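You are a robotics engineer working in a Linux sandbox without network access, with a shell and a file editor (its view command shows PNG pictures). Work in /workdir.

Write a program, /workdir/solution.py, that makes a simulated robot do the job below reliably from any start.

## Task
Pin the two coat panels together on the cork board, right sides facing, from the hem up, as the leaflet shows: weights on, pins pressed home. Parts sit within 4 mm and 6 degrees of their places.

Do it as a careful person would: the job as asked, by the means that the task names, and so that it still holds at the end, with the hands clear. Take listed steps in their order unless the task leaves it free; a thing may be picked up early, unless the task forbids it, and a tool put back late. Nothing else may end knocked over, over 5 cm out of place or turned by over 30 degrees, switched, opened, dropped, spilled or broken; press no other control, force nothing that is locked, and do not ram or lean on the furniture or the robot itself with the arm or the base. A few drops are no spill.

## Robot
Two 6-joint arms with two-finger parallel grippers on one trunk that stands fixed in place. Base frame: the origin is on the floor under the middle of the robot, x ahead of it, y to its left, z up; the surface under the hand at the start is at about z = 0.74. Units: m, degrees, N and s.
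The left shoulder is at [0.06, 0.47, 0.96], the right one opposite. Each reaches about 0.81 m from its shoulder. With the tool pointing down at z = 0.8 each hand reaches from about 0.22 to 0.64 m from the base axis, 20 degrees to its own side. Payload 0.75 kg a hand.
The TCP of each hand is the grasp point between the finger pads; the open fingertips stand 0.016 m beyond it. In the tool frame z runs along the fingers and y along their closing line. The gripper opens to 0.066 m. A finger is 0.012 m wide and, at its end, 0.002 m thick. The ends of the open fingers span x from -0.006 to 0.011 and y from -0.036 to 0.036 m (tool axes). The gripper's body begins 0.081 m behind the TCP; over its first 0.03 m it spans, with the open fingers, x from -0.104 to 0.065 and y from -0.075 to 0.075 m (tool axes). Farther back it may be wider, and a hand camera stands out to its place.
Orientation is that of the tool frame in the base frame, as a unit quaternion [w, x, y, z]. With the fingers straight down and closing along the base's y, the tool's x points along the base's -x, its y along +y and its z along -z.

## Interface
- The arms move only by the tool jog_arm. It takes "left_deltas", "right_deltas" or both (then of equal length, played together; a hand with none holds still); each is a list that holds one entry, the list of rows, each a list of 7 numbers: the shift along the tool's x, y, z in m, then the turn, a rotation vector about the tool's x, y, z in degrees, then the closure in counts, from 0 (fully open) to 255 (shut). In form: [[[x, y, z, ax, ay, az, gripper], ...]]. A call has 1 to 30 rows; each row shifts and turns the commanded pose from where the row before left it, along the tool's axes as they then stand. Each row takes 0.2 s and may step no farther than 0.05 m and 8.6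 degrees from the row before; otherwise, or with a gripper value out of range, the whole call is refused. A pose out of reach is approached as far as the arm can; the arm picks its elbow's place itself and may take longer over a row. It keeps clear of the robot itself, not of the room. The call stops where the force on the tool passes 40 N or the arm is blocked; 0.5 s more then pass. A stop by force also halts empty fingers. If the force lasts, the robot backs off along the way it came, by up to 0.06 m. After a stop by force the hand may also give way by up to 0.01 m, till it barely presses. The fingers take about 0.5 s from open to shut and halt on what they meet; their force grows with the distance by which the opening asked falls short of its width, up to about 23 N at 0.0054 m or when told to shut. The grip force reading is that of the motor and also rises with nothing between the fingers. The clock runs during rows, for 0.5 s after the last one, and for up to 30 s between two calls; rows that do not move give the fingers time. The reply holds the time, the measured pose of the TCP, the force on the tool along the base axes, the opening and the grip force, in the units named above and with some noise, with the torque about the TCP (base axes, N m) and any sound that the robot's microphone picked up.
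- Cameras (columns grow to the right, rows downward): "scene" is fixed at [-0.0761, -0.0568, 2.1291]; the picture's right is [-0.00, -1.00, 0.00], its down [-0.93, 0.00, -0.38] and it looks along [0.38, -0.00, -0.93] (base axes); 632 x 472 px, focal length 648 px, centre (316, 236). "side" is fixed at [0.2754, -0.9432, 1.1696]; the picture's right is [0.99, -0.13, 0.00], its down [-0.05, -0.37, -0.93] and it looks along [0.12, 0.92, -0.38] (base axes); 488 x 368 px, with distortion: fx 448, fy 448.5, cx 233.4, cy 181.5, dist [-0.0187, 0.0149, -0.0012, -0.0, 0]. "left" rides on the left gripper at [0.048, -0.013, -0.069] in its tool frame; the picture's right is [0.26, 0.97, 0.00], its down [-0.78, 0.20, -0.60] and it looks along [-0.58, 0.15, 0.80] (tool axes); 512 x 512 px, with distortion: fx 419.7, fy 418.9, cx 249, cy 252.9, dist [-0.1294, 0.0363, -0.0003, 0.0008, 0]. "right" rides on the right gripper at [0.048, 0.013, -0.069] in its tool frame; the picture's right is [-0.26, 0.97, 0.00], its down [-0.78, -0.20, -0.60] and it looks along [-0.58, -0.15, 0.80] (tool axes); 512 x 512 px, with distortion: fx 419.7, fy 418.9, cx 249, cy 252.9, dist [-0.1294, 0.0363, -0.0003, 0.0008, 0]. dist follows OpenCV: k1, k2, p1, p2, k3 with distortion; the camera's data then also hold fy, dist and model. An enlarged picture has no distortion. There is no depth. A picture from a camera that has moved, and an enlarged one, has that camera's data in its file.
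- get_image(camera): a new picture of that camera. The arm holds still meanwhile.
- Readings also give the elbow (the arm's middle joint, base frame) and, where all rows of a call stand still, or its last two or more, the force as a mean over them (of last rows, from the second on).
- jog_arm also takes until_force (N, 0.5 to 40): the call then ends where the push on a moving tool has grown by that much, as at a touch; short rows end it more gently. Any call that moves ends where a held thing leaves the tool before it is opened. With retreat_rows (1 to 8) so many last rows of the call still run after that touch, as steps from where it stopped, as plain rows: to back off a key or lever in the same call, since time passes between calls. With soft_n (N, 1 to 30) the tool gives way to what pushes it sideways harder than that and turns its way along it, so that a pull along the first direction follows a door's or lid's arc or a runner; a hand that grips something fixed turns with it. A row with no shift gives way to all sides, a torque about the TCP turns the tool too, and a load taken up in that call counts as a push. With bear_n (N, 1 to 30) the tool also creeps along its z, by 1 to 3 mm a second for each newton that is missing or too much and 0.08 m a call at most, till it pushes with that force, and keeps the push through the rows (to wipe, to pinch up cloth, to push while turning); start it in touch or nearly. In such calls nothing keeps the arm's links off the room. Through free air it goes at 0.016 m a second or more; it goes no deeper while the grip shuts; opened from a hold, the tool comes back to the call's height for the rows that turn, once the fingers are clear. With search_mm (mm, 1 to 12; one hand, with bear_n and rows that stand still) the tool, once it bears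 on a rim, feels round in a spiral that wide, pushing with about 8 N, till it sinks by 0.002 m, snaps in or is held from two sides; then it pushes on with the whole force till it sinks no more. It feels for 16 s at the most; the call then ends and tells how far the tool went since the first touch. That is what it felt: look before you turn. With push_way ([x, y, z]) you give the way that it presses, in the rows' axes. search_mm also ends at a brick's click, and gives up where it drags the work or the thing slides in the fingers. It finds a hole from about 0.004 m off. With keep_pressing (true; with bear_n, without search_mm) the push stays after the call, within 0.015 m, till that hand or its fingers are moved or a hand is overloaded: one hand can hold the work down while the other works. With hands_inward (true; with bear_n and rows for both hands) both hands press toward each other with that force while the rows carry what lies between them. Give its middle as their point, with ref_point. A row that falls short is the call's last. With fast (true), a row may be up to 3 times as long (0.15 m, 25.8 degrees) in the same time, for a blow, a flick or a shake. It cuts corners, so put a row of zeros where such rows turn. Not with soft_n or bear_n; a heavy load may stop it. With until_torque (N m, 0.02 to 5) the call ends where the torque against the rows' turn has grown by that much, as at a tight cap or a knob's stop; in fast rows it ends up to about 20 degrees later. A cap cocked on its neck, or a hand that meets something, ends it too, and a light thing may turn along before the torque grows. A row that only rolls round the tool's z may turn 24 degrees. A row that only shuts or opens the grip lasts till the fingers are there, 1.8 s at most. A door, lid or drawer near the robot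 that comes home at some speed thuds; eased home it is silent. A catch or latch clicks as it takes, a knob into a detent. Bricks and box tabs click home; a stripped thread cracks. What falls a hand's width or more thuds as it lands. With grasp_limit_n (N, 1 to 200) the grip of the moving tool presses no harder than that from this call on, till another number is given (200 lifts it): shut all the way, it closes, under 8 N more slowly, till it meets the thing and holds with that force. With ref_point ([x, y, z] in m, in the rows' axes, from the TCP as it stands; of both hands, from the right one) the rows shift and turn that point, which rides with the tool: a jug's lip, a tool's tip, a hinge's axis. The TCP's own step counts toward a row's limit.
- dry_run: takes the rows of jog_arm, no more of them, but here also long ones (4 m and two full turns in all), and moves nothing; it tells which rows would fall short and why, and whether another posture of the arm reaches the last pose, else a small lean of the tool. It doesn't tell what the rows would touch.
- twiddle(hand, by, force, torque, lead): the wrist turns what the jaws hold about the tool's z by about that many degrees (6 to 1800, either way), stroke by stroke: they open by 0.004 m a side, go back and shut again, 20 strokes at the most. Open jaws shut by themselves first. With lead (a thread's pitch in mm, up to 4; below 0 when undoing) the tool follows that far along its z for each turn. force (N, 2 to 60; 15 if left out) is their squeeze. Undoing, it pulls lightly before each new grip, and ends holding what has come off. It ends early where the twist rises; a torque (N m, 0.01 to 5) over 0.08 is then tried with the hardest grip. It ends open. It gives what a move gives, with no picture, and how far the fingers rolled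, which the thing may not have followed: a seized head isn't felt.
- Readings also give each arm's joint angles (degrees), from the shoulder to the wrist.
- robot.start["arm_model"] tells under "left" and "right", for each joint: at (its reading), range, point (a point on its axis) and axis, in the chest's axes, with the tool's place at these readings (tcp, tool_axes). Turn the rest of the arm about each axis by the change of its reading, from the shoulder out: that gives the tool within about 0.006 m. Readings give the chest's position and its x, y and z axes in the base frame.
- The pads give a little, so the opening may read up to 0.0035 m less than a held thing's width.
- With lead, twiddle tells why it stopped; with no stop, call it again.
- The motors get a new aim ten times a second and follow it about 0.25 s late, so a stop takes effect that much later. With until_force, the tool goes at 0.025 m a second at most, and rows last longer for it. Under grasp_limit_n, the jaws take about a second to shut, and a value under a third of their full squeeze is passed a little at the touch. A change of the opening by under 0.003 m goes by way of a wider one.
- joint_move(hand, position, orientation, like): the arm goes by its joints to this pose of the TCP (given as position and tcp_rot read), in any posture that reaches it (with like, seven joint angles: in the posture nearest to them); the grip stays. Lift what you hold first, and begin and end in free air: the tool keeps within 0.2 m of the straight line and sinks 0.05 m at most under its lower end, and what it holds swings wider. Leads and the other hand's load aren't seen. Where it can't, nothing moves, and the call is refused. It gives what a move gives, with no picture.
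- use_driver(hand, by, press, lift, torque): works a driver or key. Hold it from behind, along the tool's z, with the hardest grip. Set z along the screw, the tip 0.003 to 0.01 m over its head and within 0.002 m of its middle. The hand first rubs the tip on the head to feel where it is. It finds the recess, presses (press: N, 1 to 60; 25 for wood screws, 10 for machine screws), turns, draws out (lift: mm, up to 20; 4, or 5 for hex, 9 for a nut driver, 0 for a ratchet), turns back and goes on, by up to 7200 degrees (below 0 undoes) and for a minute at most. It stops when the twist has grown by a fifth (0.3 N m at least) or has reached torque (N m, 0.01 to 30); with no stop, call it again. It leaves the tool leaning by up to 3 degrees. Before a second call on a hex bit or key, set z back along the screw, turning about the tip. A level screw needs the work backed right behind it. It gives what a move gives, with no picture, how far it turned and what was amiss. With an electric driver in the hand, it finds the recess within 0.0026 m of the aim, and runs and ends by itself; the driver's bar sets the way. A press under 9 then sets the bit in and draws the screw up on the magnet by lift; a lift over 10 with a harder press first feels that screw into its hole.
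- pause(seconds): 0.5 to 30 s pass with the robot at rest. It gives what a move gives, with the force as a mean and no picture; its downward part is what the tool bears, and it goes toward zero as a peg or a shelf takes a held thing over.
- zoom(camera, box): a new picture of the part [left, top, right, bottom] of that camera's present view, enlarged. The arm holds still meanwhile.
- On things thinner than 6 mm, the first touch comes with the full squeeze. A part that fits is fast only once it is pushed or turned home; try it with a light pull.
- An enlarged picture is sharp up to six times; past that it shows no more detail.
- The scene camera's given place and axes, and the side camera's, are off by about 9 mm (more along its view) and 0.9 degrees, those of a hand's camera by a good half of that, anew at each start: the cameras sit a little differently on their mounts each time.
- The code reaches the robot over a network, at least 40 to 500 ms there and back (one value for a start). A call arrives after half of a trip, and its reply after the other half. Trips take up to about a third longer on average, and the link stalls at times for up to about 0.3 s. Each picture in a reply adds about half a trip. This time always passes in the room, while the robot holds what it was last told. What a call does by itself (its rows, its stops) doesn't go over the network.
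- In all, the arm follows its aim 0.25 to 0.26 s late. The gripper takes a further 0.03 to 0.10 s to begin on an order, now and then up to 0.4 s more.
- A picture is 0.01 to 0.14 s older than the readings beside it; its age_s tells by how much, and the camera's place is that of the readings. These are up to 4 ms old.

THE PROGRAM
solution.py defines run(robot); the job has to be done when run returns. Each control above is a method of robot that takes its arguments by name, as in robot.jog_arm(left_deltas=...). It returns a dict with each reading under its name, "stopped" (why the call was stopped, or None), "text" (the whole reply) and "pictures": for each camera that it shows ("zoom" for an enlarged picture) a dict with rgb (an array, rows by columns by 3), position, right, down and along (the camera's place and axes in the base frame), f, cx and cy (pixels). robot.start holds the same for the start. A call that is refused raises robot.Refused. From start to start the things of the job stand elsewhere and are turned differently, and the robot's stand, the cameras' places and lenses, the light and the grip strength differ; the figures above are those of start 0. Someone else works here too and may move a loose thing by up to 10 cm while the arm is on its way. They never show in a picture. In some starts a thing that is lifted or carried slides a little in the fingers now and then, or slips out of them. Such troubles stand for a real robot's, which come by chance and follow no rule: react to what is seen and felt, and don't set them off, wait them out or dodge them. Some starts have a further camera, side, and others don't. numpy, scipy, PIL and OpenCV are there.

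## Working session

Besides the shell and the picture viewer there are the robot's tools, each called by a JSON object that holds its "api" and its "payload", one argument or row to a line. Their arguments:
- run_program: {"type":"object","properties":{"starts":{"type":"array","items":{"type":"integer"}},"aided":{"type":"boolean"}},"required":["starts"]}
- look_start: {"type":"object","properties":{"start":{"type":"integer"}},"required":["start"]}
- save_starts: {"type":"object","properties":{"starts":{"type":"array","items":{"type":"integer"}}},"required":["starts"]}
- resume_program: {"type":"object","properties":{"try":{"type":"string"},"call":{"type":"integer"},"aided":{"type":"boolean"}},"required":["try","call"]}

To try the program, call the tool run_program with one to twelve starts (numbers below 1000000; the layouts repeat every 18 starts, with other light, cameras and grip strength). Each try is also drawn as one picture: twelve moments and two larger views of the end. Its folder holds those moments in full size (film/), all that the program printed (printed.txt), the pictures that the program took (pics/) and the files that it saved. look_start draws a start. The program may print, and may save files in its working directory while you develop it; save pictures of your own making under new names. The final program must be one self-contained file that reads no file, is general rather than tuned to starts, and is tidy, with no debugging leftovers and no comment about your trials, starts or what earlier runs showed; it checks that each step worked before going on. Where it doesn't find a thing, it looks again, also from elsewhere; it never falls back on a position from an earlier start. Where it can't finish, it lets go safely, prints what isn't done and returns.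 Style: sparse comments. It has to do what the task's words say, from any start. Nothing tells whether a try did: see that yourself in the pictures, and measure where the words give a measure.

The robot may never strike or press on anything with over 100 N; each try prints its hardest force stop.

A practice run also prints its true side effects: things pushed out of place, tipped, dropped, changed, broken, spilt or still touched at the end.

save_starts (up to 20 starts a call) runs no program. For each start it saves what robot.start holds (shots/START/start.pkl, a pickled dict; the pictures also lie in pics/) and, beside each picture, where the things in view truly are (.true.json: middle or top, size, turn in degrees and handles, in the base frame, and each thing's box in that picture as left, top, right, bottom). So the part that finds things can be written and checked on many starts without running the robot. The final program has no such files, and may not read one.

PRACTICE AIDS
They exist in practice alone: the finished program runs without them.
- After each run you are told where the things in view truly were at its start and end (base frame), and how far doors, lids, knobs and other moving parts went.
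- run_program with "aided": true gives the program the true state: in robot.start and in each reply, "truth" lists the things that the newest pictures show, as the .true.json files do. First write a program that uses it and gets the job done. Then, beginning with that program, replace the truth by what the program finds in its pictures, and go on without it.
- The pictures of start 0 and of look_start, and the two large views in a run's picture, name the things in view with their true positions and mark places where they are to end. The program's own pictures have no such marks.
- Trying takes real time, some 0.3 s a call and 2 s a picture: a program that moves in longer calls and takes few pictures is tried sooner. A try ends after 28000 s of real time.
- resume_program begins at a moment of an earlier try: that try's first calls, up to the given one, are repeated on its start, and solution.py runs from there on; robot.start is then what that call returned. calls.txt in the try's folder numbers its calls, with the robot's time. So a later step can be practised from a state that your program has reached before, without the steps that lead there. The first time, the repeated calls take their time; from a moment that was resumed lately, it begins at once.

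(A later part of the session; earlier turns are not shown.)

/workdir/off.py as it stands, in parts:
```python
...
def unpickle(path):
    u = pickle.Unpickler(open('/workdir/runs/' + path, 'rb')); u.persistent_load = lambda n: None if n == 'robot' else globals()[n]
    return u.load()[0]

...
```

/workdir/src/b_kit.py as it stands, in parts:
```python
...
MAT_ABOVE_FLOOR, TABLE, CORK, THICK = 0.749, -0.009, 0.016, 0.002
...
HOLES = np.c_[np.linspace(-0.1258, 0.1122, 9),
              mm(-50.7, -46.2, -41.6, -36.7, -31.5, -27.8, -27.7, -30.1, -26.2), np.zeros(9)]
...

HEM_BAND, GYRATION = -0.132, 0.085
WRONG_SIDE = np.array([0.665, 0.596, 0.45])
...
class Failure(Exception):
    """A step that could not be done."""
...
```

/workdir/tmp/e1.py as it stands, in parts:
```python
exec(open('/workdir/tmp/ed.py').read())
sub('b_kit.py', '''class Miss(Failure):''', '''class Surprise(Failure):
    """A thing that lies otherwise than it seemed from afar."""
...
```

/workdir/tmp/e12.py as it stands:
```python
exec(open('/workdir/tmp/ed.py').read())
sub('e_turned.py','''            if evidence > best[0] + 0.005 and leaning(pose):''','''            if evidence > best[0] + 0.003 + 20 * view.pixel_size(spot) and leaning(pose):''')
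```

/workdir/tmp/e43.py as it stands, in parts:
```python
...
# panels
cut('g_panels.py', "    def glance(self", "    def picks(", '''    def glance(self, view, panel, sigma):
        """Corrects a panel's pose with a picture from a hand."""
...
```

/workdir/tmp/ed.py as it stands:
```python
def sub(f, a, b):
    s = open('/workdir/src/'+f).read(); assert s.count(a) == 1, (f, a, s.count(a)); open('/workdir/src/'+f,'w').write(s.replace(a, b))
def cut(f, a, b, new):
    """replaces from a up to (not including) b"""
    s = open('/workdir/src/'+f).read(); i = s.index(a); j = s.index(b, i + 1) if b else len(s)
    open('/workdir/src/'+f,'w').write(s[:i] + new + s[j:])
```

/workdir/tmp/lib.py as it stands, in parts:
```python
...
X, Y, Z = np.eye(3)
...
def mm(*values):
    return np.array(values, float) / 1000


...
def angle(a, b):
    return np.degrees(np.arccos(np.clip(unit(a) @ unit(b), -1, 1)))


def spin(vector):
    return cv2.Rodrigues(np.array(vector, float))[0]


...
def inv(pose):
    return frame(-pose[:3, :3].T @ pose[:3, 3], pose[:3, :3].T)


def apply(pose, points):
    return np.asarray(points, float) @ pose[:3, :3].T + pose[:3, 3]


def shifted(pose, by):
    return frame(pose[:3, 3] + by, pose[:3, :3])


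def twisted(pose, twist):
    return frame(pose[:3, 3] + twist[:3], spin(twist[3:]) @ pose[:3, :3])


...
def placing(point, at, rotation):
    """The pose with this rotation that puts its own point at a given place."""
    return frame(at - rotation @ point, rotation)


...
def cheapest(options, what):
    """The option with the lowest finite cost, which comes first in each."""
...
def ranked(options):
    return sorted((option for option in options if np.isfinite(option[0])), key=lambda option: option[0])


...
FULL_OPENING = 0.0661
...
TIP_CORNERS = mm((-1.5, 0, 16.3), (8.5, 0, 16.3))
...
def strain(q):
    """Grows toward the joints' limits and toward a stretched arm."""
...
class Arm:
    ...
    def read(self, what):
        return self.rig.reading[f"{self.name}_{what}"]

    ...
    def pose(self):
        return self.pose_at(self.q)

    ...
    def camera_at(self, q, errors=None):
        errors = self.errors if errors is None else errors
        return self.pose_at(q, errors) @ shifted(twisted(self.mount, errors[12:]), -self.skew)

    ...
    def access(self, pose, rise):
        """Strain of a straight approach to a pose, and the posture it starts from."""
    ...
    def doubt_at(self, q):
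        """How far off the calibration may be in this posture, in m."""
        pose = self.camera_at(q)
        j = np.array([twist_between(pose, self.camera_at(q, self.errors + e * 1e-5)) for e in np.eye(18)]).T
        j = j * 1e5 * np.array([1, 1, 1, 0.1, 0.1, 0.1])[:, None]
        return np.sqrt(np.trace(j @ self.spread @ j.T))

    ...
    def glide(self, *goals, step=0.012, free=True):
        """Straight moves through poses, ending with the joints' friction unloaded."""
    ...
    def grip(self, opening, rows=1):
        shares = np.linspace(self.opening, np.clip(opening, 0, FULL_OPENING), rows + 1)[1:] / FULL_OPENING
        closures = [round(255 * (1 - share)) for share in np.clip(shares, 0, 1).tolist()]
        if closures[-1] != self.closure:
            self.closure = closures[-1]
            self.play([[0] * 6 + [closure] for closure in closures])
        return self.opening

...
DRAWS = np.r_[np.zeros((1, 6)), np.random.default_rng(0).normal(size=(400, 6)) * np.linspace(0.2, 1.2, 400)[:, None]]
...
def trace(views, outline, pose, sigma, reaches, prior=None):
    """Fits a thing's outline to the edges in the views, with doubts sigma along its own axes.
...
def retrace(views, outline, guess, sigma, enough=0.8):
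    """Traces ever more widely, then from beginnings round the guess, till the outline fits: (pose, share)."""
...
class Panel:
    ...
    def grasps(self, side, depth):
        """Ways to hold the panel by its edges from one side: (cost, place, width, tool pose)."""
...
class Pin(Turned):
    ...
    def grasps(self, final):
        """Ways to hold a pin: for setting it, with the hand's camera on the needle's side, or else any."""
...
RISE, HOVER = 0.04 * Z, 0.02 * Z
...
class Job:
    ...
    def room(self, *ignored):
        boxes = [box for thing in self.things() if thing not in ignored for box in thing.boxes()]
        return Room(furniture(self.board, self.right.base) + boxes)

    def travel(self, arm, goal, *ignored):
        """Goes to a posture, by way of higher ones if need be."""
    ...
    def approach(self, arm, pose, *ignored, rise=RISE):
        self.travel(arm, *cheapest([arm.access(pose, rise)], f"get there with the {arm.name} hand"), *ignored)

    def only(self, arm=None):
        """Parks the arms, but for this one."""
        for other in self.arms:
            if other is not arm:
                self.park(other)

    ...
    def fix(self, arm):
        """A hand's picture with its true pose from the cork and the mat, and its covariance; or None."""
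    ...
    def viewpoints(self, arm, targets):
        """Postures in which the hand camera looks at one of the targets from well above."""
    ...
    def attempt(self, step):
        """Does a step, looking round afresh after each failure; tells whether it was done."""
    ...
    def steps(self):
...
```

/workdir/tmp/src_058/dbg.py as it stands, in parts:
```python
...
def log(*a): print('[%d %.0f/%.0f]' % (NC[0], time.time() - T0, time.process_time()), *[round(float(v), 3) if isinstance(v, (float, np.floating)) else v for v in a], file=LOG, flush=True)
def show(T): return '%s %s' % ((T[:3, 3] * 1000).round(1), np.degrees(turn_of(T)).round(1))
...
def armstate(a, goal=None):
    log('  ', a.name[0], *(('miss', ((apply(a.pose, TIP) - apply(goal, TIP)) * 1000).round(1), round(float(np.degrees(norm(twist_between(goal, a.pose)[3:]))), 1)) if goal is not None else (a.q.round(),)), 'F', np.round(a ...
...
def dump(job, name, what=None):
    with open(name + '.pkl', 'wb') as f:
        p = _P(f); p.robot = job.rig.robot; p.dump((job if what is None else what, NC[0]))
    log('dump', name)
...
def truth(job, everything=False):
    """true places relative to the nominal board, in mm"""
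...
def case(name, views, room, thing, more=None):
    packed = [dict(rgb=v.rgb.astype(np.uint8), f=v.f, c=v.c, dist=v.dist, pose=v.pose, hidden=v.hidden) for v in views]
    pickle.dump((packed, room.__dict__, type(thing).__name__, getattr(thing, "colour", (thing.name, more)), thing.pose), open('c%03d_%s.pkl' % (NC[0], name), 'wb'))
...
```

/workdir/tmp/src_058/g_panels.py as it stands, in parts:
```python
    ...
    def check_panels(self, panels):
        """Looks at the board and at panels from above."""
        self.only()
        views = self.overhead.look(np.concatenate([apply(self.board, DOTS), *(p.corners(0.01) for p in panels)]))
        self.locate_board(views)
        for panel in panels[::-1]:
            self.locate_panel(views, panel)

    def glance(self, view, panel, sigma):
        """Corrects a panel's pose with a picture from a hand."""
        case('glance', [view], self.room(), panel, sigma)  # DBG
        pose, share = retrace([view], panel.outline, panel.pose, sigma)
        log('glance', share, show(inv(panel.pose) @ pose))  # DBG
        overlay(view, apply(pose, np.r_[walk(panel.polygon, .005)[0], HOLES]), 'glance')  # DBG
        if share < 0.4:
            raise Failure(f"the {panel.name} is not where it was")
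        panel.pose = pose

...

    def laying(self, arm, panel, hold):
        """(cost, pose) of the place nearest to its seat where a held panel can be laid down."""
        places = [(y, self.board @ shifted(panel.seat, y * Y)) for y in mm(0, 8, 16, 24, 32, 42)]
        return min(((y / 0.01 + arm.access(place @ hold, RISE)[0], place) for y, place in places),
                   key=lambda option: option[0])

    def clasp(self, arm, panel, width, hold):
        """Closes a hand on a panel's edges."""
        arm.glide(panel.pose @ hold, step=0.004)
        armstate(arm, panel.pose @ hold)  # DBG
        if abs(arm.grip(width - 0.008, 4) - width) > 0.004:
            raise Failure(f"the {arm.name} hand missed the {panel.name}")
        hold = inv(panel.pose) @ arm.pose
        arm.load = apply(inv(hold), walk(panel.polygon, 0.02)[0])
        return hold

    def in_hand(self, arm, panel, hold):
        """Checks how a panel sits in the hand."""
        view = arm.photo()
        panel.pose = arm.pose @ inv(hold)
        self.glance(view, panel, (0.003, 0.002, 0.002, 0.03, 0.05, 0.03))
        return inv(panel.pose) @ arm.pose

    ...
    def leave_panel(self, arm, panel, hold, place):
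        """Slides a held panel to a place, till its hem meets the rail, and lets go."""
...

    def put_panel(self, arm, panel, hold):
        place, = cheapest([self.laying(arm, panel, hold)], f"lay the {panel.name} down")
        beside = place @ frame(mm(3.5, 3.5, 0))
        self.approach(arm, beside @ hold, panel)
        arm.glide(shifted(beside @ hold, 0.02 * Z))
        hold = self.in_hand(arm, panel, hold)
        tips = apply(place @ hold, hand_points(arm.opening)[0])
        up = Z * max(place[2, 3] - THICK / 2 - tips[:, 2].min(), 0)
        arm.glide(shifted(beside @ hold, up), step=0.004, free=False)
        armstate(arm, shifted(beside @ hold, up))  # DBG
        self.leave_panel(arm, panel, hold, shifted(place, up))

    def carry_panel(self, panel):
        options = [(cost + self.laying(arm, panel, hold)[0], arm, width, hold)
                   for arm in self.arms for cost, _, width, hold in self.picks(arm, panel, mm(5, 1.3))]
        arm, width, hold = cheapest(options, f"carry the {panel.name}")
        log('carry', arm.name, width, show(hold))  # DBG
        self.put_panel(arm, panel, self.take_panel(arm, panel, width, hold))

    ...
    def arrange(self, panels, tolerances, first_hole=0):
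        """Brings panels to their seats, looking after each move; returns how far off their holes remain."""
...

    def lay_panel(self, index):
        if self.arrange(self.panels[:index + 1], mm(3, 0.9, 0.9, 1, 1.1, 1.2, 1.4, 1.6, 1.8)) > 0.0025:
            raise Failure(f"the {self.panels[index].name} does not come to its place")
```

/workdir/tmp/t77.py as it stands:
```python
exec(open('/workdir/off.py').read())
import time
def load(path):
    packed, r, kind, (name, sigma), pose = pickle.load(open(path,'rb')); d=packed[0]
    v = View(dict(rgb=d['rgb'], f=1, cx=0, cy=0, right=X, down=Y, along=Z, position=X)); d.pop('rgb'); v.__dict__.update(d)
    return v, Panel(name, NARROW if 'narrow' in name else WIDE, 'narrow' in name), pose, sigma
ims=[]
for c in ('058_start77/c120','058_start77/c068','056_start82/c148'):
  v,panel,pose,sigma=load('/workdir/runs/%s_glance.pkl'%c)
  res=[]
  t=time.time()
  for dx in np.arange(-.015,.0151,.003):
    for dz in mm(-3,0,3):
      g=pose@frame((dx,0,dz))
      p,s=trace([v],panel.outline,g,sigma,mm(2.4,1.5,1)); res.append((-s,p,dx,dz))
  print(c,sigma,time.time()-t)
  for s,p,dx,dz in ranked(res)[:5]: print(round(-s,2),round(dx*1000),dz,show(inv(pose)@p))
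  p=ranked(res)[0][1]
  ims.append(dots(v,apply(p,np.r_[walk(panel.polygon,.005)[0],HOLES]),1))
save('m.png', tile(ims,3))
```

View /workdir/tmp/m.png

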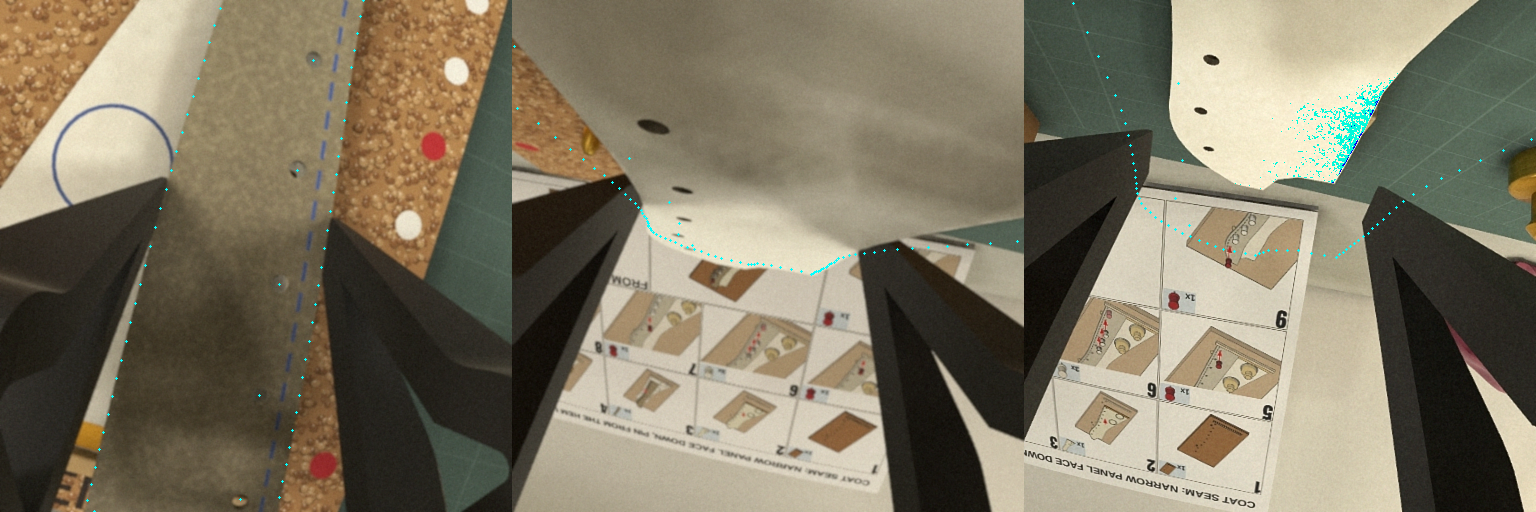

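```bash
cd /workdir && python3 - <<'EOF'
s=open('tmp/t77.py').read()
a=s.index('  for dx in'); b=s.index('  print(c')
s=s[:a]+'''  for k,draw in enumerate(DRAWS[-120:]):
      g=pose@twisted(np.eye(4),draw*np.array(sigma)*(2.5,.6,.8,.5,.8,.6))
      p,s=trace([v],panel.outline,g,sigma,mm(2.4,1.5,1)); res.append((-s,p,k/1000,0))
'''+s[b:]
open('tmp/t77.py','w').write(s)
EOF
python3 tmp/t77.py; W=140 ./R 058_start77 56 96 "fix|cheapest|seen|board|dump|NOTE"
```

```text
058_start77/c120 (0.003, 0.002, 0.002, 0.03, 0.05, 0.03) 1.8298447132110596
0.78 24 0 [-7.1 -0.2 -1.3] [-1.3  1.2  0.5]
0.75 67 0 [-7.2 -0.2 -1.7] [-2.4  0.5  0.6]
0.74 9 0 [-7.2 -0.2 -1.3] [-1.9  0.2  0.7]
0.73 5 0 [-7.2 -0.2 -1.4] [-2.2  0.2  0.6]
0.73 36 0 [-7.1 -0.4 -2.1] [-3.1  2.5 -0.1]
058_start77/c068 (0.003, 0.002, 0.002, 0.03, 0.05, 0.03) 2.009030342102051
0.75 32 0 [-3.7  0.6 -2.5] [ 0.4 -4.3 -0.5]
0.71 101 0 [-8.6  1.2 -0.8] [ 1.8 -3.9 -0.7]
0.56 68 0 [ 2.5  0.5 -3.1] [ 0.1 -4.4 -0. ]
0.53 33 0 [-3.   0.8 -2.4] [ 0.3 -3.8 -0.9]
0.53 47 0 [ 0.6  0.8 -2. ] [ 1.  -3.8 -1.1]
056_start82/c148 (0.003, 0.002, 0.002, 0.03, 0.05, 0.03) 1.7316553592681885
0.35 91 0 [-12.5  -2.9  -2.5] [ 5.2 -1.7  1.2]
0.31 2 0 [-2.1  3.5 -2.2] [-5.1  0.1 -2.5]
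0.29 111 0 [-3.6  3.4 -1.5] [-3.5  0.4 -3.1]
0.29 54 0 [-12.3   0.5  -2.5] [ 0.6 -1.4 -0.9]
0.28 50 0 [11.4  0.6 -4.3] [-0.7 -0.1 -2.7]
56 STEP 2 calibrate the right arm True clock 133.0
56 STEP 3 free the pins True clock 133.0
56 carry left 0.059 [32.1 -8.6 12.] [0.8 130. -0.4]
59 glance 0.993 [-0.5 0. 0.4] [0.1 0.2 0.]
60 l miss [-0.3 1.2 -0.6] 0.1 F [0 0 -1] o 66.1
63 glance 0.901 [1.4 1. -0.3] [0. -0.3 0.7]
64 REFUSED joint_move it found no way there; nothing moved
68 glance 0.446 [3.3 0.3 -1.1] [1.2 -3.5 -0.7]
69 l miss [2.2 2.6 2.] 0.4 F [3 -1 -1] o 59.7
70 l miss [6.9 5.7 1.1] 1.1 F [5 -2 -1] o 59.7
71 l miss [5.6 5. 3.6] 1.0 F [2 4 0] o 59.7
72 l miss [2.4 5.5 0.9] 1.2 F [0 8 -1] o 59.7
72 let go at [0.3 4.2 0.8] [1.1 -0.4 0.4]
79 wide panel 0.997 [1.1 19.5 0.] [0. -0. 0.]
79 push left [-10.38 56.02 18.12] [-12.52 31.28 18.12] 25.0
82 l miss [1.4 -1.3 1.4] 0.4 F [0 0 -1] o 0.0
83 l miss [2.8 0.5 1.9] 0.4 F [-2 4 0] o 0.0
84 l miss [2.9 -0.2 0.8] 0.6 F [1 0 2] o 0.0
88 wide panel 1.0 [-0.2 1.3 0.] [0. -0. -0.]
88 push left [-5.07 35.97 18.12] [-6.8 29.55 18.12] 25.0
90 l miss [0. -0.6 0.9] 0.4 F [-5 6 0] o 0.0
91 l miss [1.5 0.5 0.9] 0.4 F [1 1 1] o 0.0
92 l miss [1.3 -1.3 0.9] 0.3 F [1 -1 1] o 0.0
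96 wide panel 0.902 [-0.1 -0.3 0.] [0. -0. 0.]
96 STEP 4 lay the wide panel True clock 222.8
96 turn right [-1.3 -22.6 -10.2] [-30.4 -1.3 -172.6] [-70.6 -30.3 9.6] [-169. -9.8 -54.9] [-153.4 -2. 211.2] [-89.4 11.8 -11.8]
```

```bash
cd /workdir && cat > tmp/e.py <<'EOF'
exec(open('/workdir/tmp/ed.py').read())
sub('g_panels.py', '''        pose, share = retrace([view], panel.outline, panel.pose, sigma)
        log('glance',''', '''        pose, share = retrace([view], panel.outline, panel.pose, sigma)
        for slide in DRAWS[-200:] * sigma * (2.5, 0.6, 0.8, 0.5, 0.8, 0.6):
            if share < 0.72:
                found = trace([view], panel.outline, panel.pose @ twisted(np.eye(4), slide), sigma, mm(2.4, 1.5, 1))
                pose, share = found if found[1] > share + 0.05 else (pose, share)
        log('glance',''')
sub('g_panels.py', 'if share < 0.4:', 'if share < 0.45:')
cut('g_panels.py', '    def laying(', '    def clasp(', '''    def laying(self, arm, panel, hold):
        """(cost, pose) of the place nearest to its seat where a held panel can be laid down.

        The fingertips stand out under the panel, so it slopes; else its hem would pass over the rail.
        """
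        hem = np.array([HEM, 0, -THICK / 2])
        along, _, height = min(apply(hold, TIP_CORNERS) - hem, key=Z.dot)
        sloping = placing(hem, hem - 0.003 * Z, spin(Y * (min(height, 0) - 0.004) / along))
        places = [(y, self.board @ shifted(panel.seat @ sloping, y * Y)) for y in mm(3.5, 10, 18, 26, 34, 44, 52, 64, 80)]
        return min(((y / 0.01 + (y / 0.04) ** 4 + arm.access(place @ hold, RISE)[0], place) for y, place in places),
                   key=lambda option: option[0])

''')
cut('g_panels.py', '    def put_panel(', '    def carry_panel(', '''    def put_panel(self, arm, panel, hold):
        def beside():
            return shifted(place @ hold, self.board[:3, :3] @ mm(5, 1.5, 0))

        place, = cheapest([self.laying(arm, panel, hold)], f"lay the {panel.name} down")
        self.approach(arm, beside(), panel)
        arm.glide(shifted(beside(), HOVER))
        hold = self.in_hand(arm, panel, hold)
        place, = cheapest([self.laying(arm, panel, hold)], f"lay the {panel.name} down")
        arm.glide(shifted(beside(), HOVER / 2), beside(), step=0.004, free=False)
        armstate(arm, beside())  # DBG
        self.leave_panel(arm, panel, hold, place)

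''')
cut('g_panels.py', '    def lay_panel(', None, '''    def lies_flat(self, panel):
        """Whether a panel lies flat, not on the rail or a stop, as a hand's camera shows against the cork."""
        targets = apply(panel.pose, HOLES[3:5])
        options = ranked((strain(q) + arm.doubt_at(q) / 0.001 + angle(arm.camera_at(q)[:3, 2], -Z) / 20, arm, q)
                         for arm in self.arms for q in self.viewpoints(arm, targets))
        for _, arm, q in options[:3]:
            self.only(arm)
            arm.grip(FULL_OPENING)
            self.travel(arm, q)
            if fix := self.fix(arm):
                case('flat', fix[:1], self.room(), panel)  # DBG
                pose, share = retrace(fix[:1], panel.outline, panel.pose, (0.001, 0.001, 0.003, 0.04, 0.02, 0.005), 0.9)
                log('flat', share, show(inv(panel.pose) @ pose), apply(inv(panel.pose) @ pose, HOLES)[::2, 2] * 1000); truth(self)  # DBG
                if share > 0.6:
                    return apply(inv(panel.pose) @ pose, HOLES)[:, 2].max() < 0.002
        return True

    def lay_panel(self, index):
        panel = self.panels[index]
        if self.arrange(self.panels[:index + 1], mm(3, 0.9, 0.9, 0.9, 1, 1.1, 1.2, 1.4, 1.6, 1.8)) > 0.0025:
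            raise Failure(f"the {panel.name} does not come to its place")
        if not self.lies_flat(panel):
            self.carry_panel(panel)
            raise Failure(f"the {panel.name} did not lie flat")
''')
sub('b_kit.py', 'HEM_BAND, GYRATION = -0.132, 0.085', 'HEM, HEM_BAND, GYRATION = -0.14, -0.132, 0.085')
EOF
python3 tmp/e.py; tail -c 300 src/g_panels.py | cat -A | tail -3; head -c 100 src/h_things.py | cat -A | head -2; cat build.sh
```

```text
        if not self.lies_flat(panel):$
            self.carry_panel(panel)$
            raise Failure(f"the {panel.name} did not lie flat")$
$
    def find_loose(self, views, area):$
#!/bin/bash
# usage: build.sh [experiment.py]  -> debug build with the experiment's run() last
cd /workdir; cat src/[a-z]_*.py src/dbg.py $1 > solution.py; python3 -m py_compile solution.py
```

```bash
cd /workdir && cat > tmp/e.py <<'EOF'
exec(open('/workdir/tmp/ed.py').read())
sub('g_panels.py', "return apply(inv(panel.pose) @ pose, HOLES)[:, 2].max() < 0.002", "return apply(inv(self.board @ panel.seat) @ pose, HOLES)[:, 2].max() < 0.002")
sub('g_panels.py', "apply(inv(panel.pose) @ pose, HOLES)[::2, 2]", "apply(inv(self.board @ panel.seat) @ pose, HOLES)[::2, 2]")
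EOF
python3 tmp/e.py; cat > exp/rail.py <<'EOF'
def run(robot):
    job = Job(robot); steps = list(job.steps())
    def onto():
        old = Job.laying
        by = mm(0.5, -2.5, 8) if int(robot.start['left_position'][0] * 1e4) % 2 else mm(1.5, -4.5, 6)
        Job.laying = lambda s, a, p, h: (lambda c, pl: (c, shifted(pl, by)))(*old(s, a, p, h))
        try: job.carry_panel(job.narrow)
        finally: Job.laying = old
        job.check_panels(job.panels); log('FLAT?', by * 1000, job.lies_flat(job.narrow))
    for k, (name, step) in enumerate(steps[:6] + [('onto', onto), steps[5]]):
        ok = job.attempt(step); log('STEP', k, name, ok, 'clock', job.rig.reading['clock'])
        if not ok: break
        dump(job, 'step%d' % k)
    job.attempt(job.clear); truth(job, True); log('END', ok, 'snaps', job.rig.snaps)
EOF
./build.sh exp/rail.py; cat > tmp/t.py <<'EOF'
exec(open('/workdir/off.py').read())
import time
for s in (87,77,73):
    job = unpickle('058_start%d/step4.pkl'%s); panel=job.wide
    t=time.time()
    targets = apply(panel.pose, HOLES[3:5])
    options = ranked((strain(q) + arm.doubt_at(q) / 0.001 + angle(arm.camera_at(q)[:3, 2], -Z) / 20, arm, q) for arm in job.arms for q in job.viewpoints(arm, targets))
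    for c,arm,q in options[:3]: print(s, round(c,2), arm.name, q.round(), arm.doubt_at(q), show(inv(job.board)@arm.camera_at(q)))
    print(time.time()-t)
    for c,x,w,hold in list(job.narrow.grasps(1,.0045))[::15]:
        c,pl=job.laying(job.left,job.narrow,hold); print(round(x*1000),c,show(inv(job.board@job.narrow.seat)@pl), apply(inv(job.board)@pl@hold,TIP_CORNERS)[:,2]*1000)
EOF
python3 tmp/t.py
```

```text
87 0.82 right [30. 40. 75. 28. 77. 61.] 0.00019518778839414303 [ -7.1 -48.2 172.5] [164.3  47.   -7.6]
87 0.83 right [28. 45. 66. 28. 80. 63.] 0.00019817440897308924 [ 22.2 -44.  172.5] [165.1  44.2  -7.8]
87 0.88 right [ 61.  39.  76. -31.  77. -67.] 0.00023434781048291118 [-66.7 -24.2 172.5] [-47.9 167.7  13.7]
0.34102416038513184
-80 inf [-1.1  3.5 13.8] [ 0.  -6.9 -0. ] [3.01 7.88]
-60 inf [-0.7  3.5  9.5] [-0.  -5.1  0. ] [3.   5.57]
-40 33.82883772283723 [-0.4 80.   7. ] [-0.  -4.1 -0. ] [3.   2.29]
-20 14.420429354783543 [-0.4 64.   6. ] [-0.  -3.7 -0. ] [7.02 3.  ]
0 13.745863392852621 [-0.3 64.   4.6] [ 0.  -3.1 -0. ] [8.75 3.  ]
20 13.906590964880934 [-0.2 64.   3.6] [ 0.  -2.7 -0. ] [10.04  3.  ]
40 11.635624241794963 [-0.2 52.   2.9] [ 0.  -2.4 -0. ] [10.92  3.  ]
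60 16.519094286765796 [-0.1 64.   2.3] [ 0.  -2.2 -0. ] [3.   9.18]
77 0.93 right [ 33.  45.  64.  32.  57. 106.] 0.00023336183826197895 [-21.3 -67.6 160.1] [172.2 -19.7 -12.4]
77 0.95 right [ 32.  51.  53.  31.  61. 110.] 0.00023692475833357634 [  7.6 -62.8 160.1] [172.  -22.  -12.6]
77 0.96 right [  52.   50.   56.  -26.   60. -118.] 0.0002545528001920944 [-37.9 -46.2 160.1] [-108.8  140.6   15.9]
0.19997024536132812
-80 inf [-1.1  3.5 13.8] [-0.  -6.9  0. ] [3.01 7.88]
-60 inf [-0.7  3.5  9.5] [-0.  -5.1  0. ] [3.   5.57]
-40 24.4030298757038 [-0.4 80.   7. ] [ 0.  -4.1 -0. ] [3.   2.29]
-20 5.425290236032466 [-0.4 34.   6. ] [ 0.  -3.7  0. ] [7.02 3.  ]
0 4.126671583023635 [-0.3 26.   4.6] [-0.  -3.1  0. ] [8.75 3.  ]
20 4.113280998096305 [-0.2 26.   3.6] [-0.  -2.7 -0. ] [10.04  3.  ]
40 4.360548878644154 [-0.2 26.   2.9] [ 0.  -2.4  0. ] [10.92  3.  ]
60 9.020101757638072 [-0.1 44.   2.3] [ 0.  -2.2 -0. ] [3.   9.18]
73 0.93 left [ -37.   48.   61.  -24.   58. -110.] 0.00023018290619879046 [-20.6  -1.4 171.5] [  17.9 -170.3  -10. ]
73 0.94 left [ -35.   52.   53.  -23.   61. -113.] 0.00023099878626828754 [  7.8   4.4 171.5] [  21.1 -169.9   -9.8]
73 0.99 right [ 38.  56.  43.  27.  66. 115.] 0.0002562423309920502 [-16.  -64.7 173.9] [172.3 -14.9 -12.2]
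0.2785027027130127
-80 inf [-1.1  3.5 13.8] [-0.  -6.9  0. ] [3.01 7.88]
-60 25.543665019191806 [-0.7 80.   9.5] [-0.  -5.1 -0. ] [3.   5.57]
-40 4.497971773038546 [-0.4 34.   7. ] [-0.  -4.1  0. ] [3.   2.29]
-20 0.6124861100245506 [-0.4  3.5  6. ] [ 0.  -3.7 -0. ] [7.02 3.  ]
0 0.6324668247094429 [-0.3  3.5  4.6] [-0.  -3.1  0. ] [8.75 3.  ]
20 0.749164171902153 [-0.2  3.5  3.6] [ 0.  -2.7 -0. ] [10.04  3.  ]
40 0.9099087300950685 [-0.2  3.5  2.9] [-0.  -2.4  0. ] [10.92  3.  ]
60 2.08799193950081 [-0.1 10.   2.3] [-0.  -2.2 -0. ] [3.   9.18]
```

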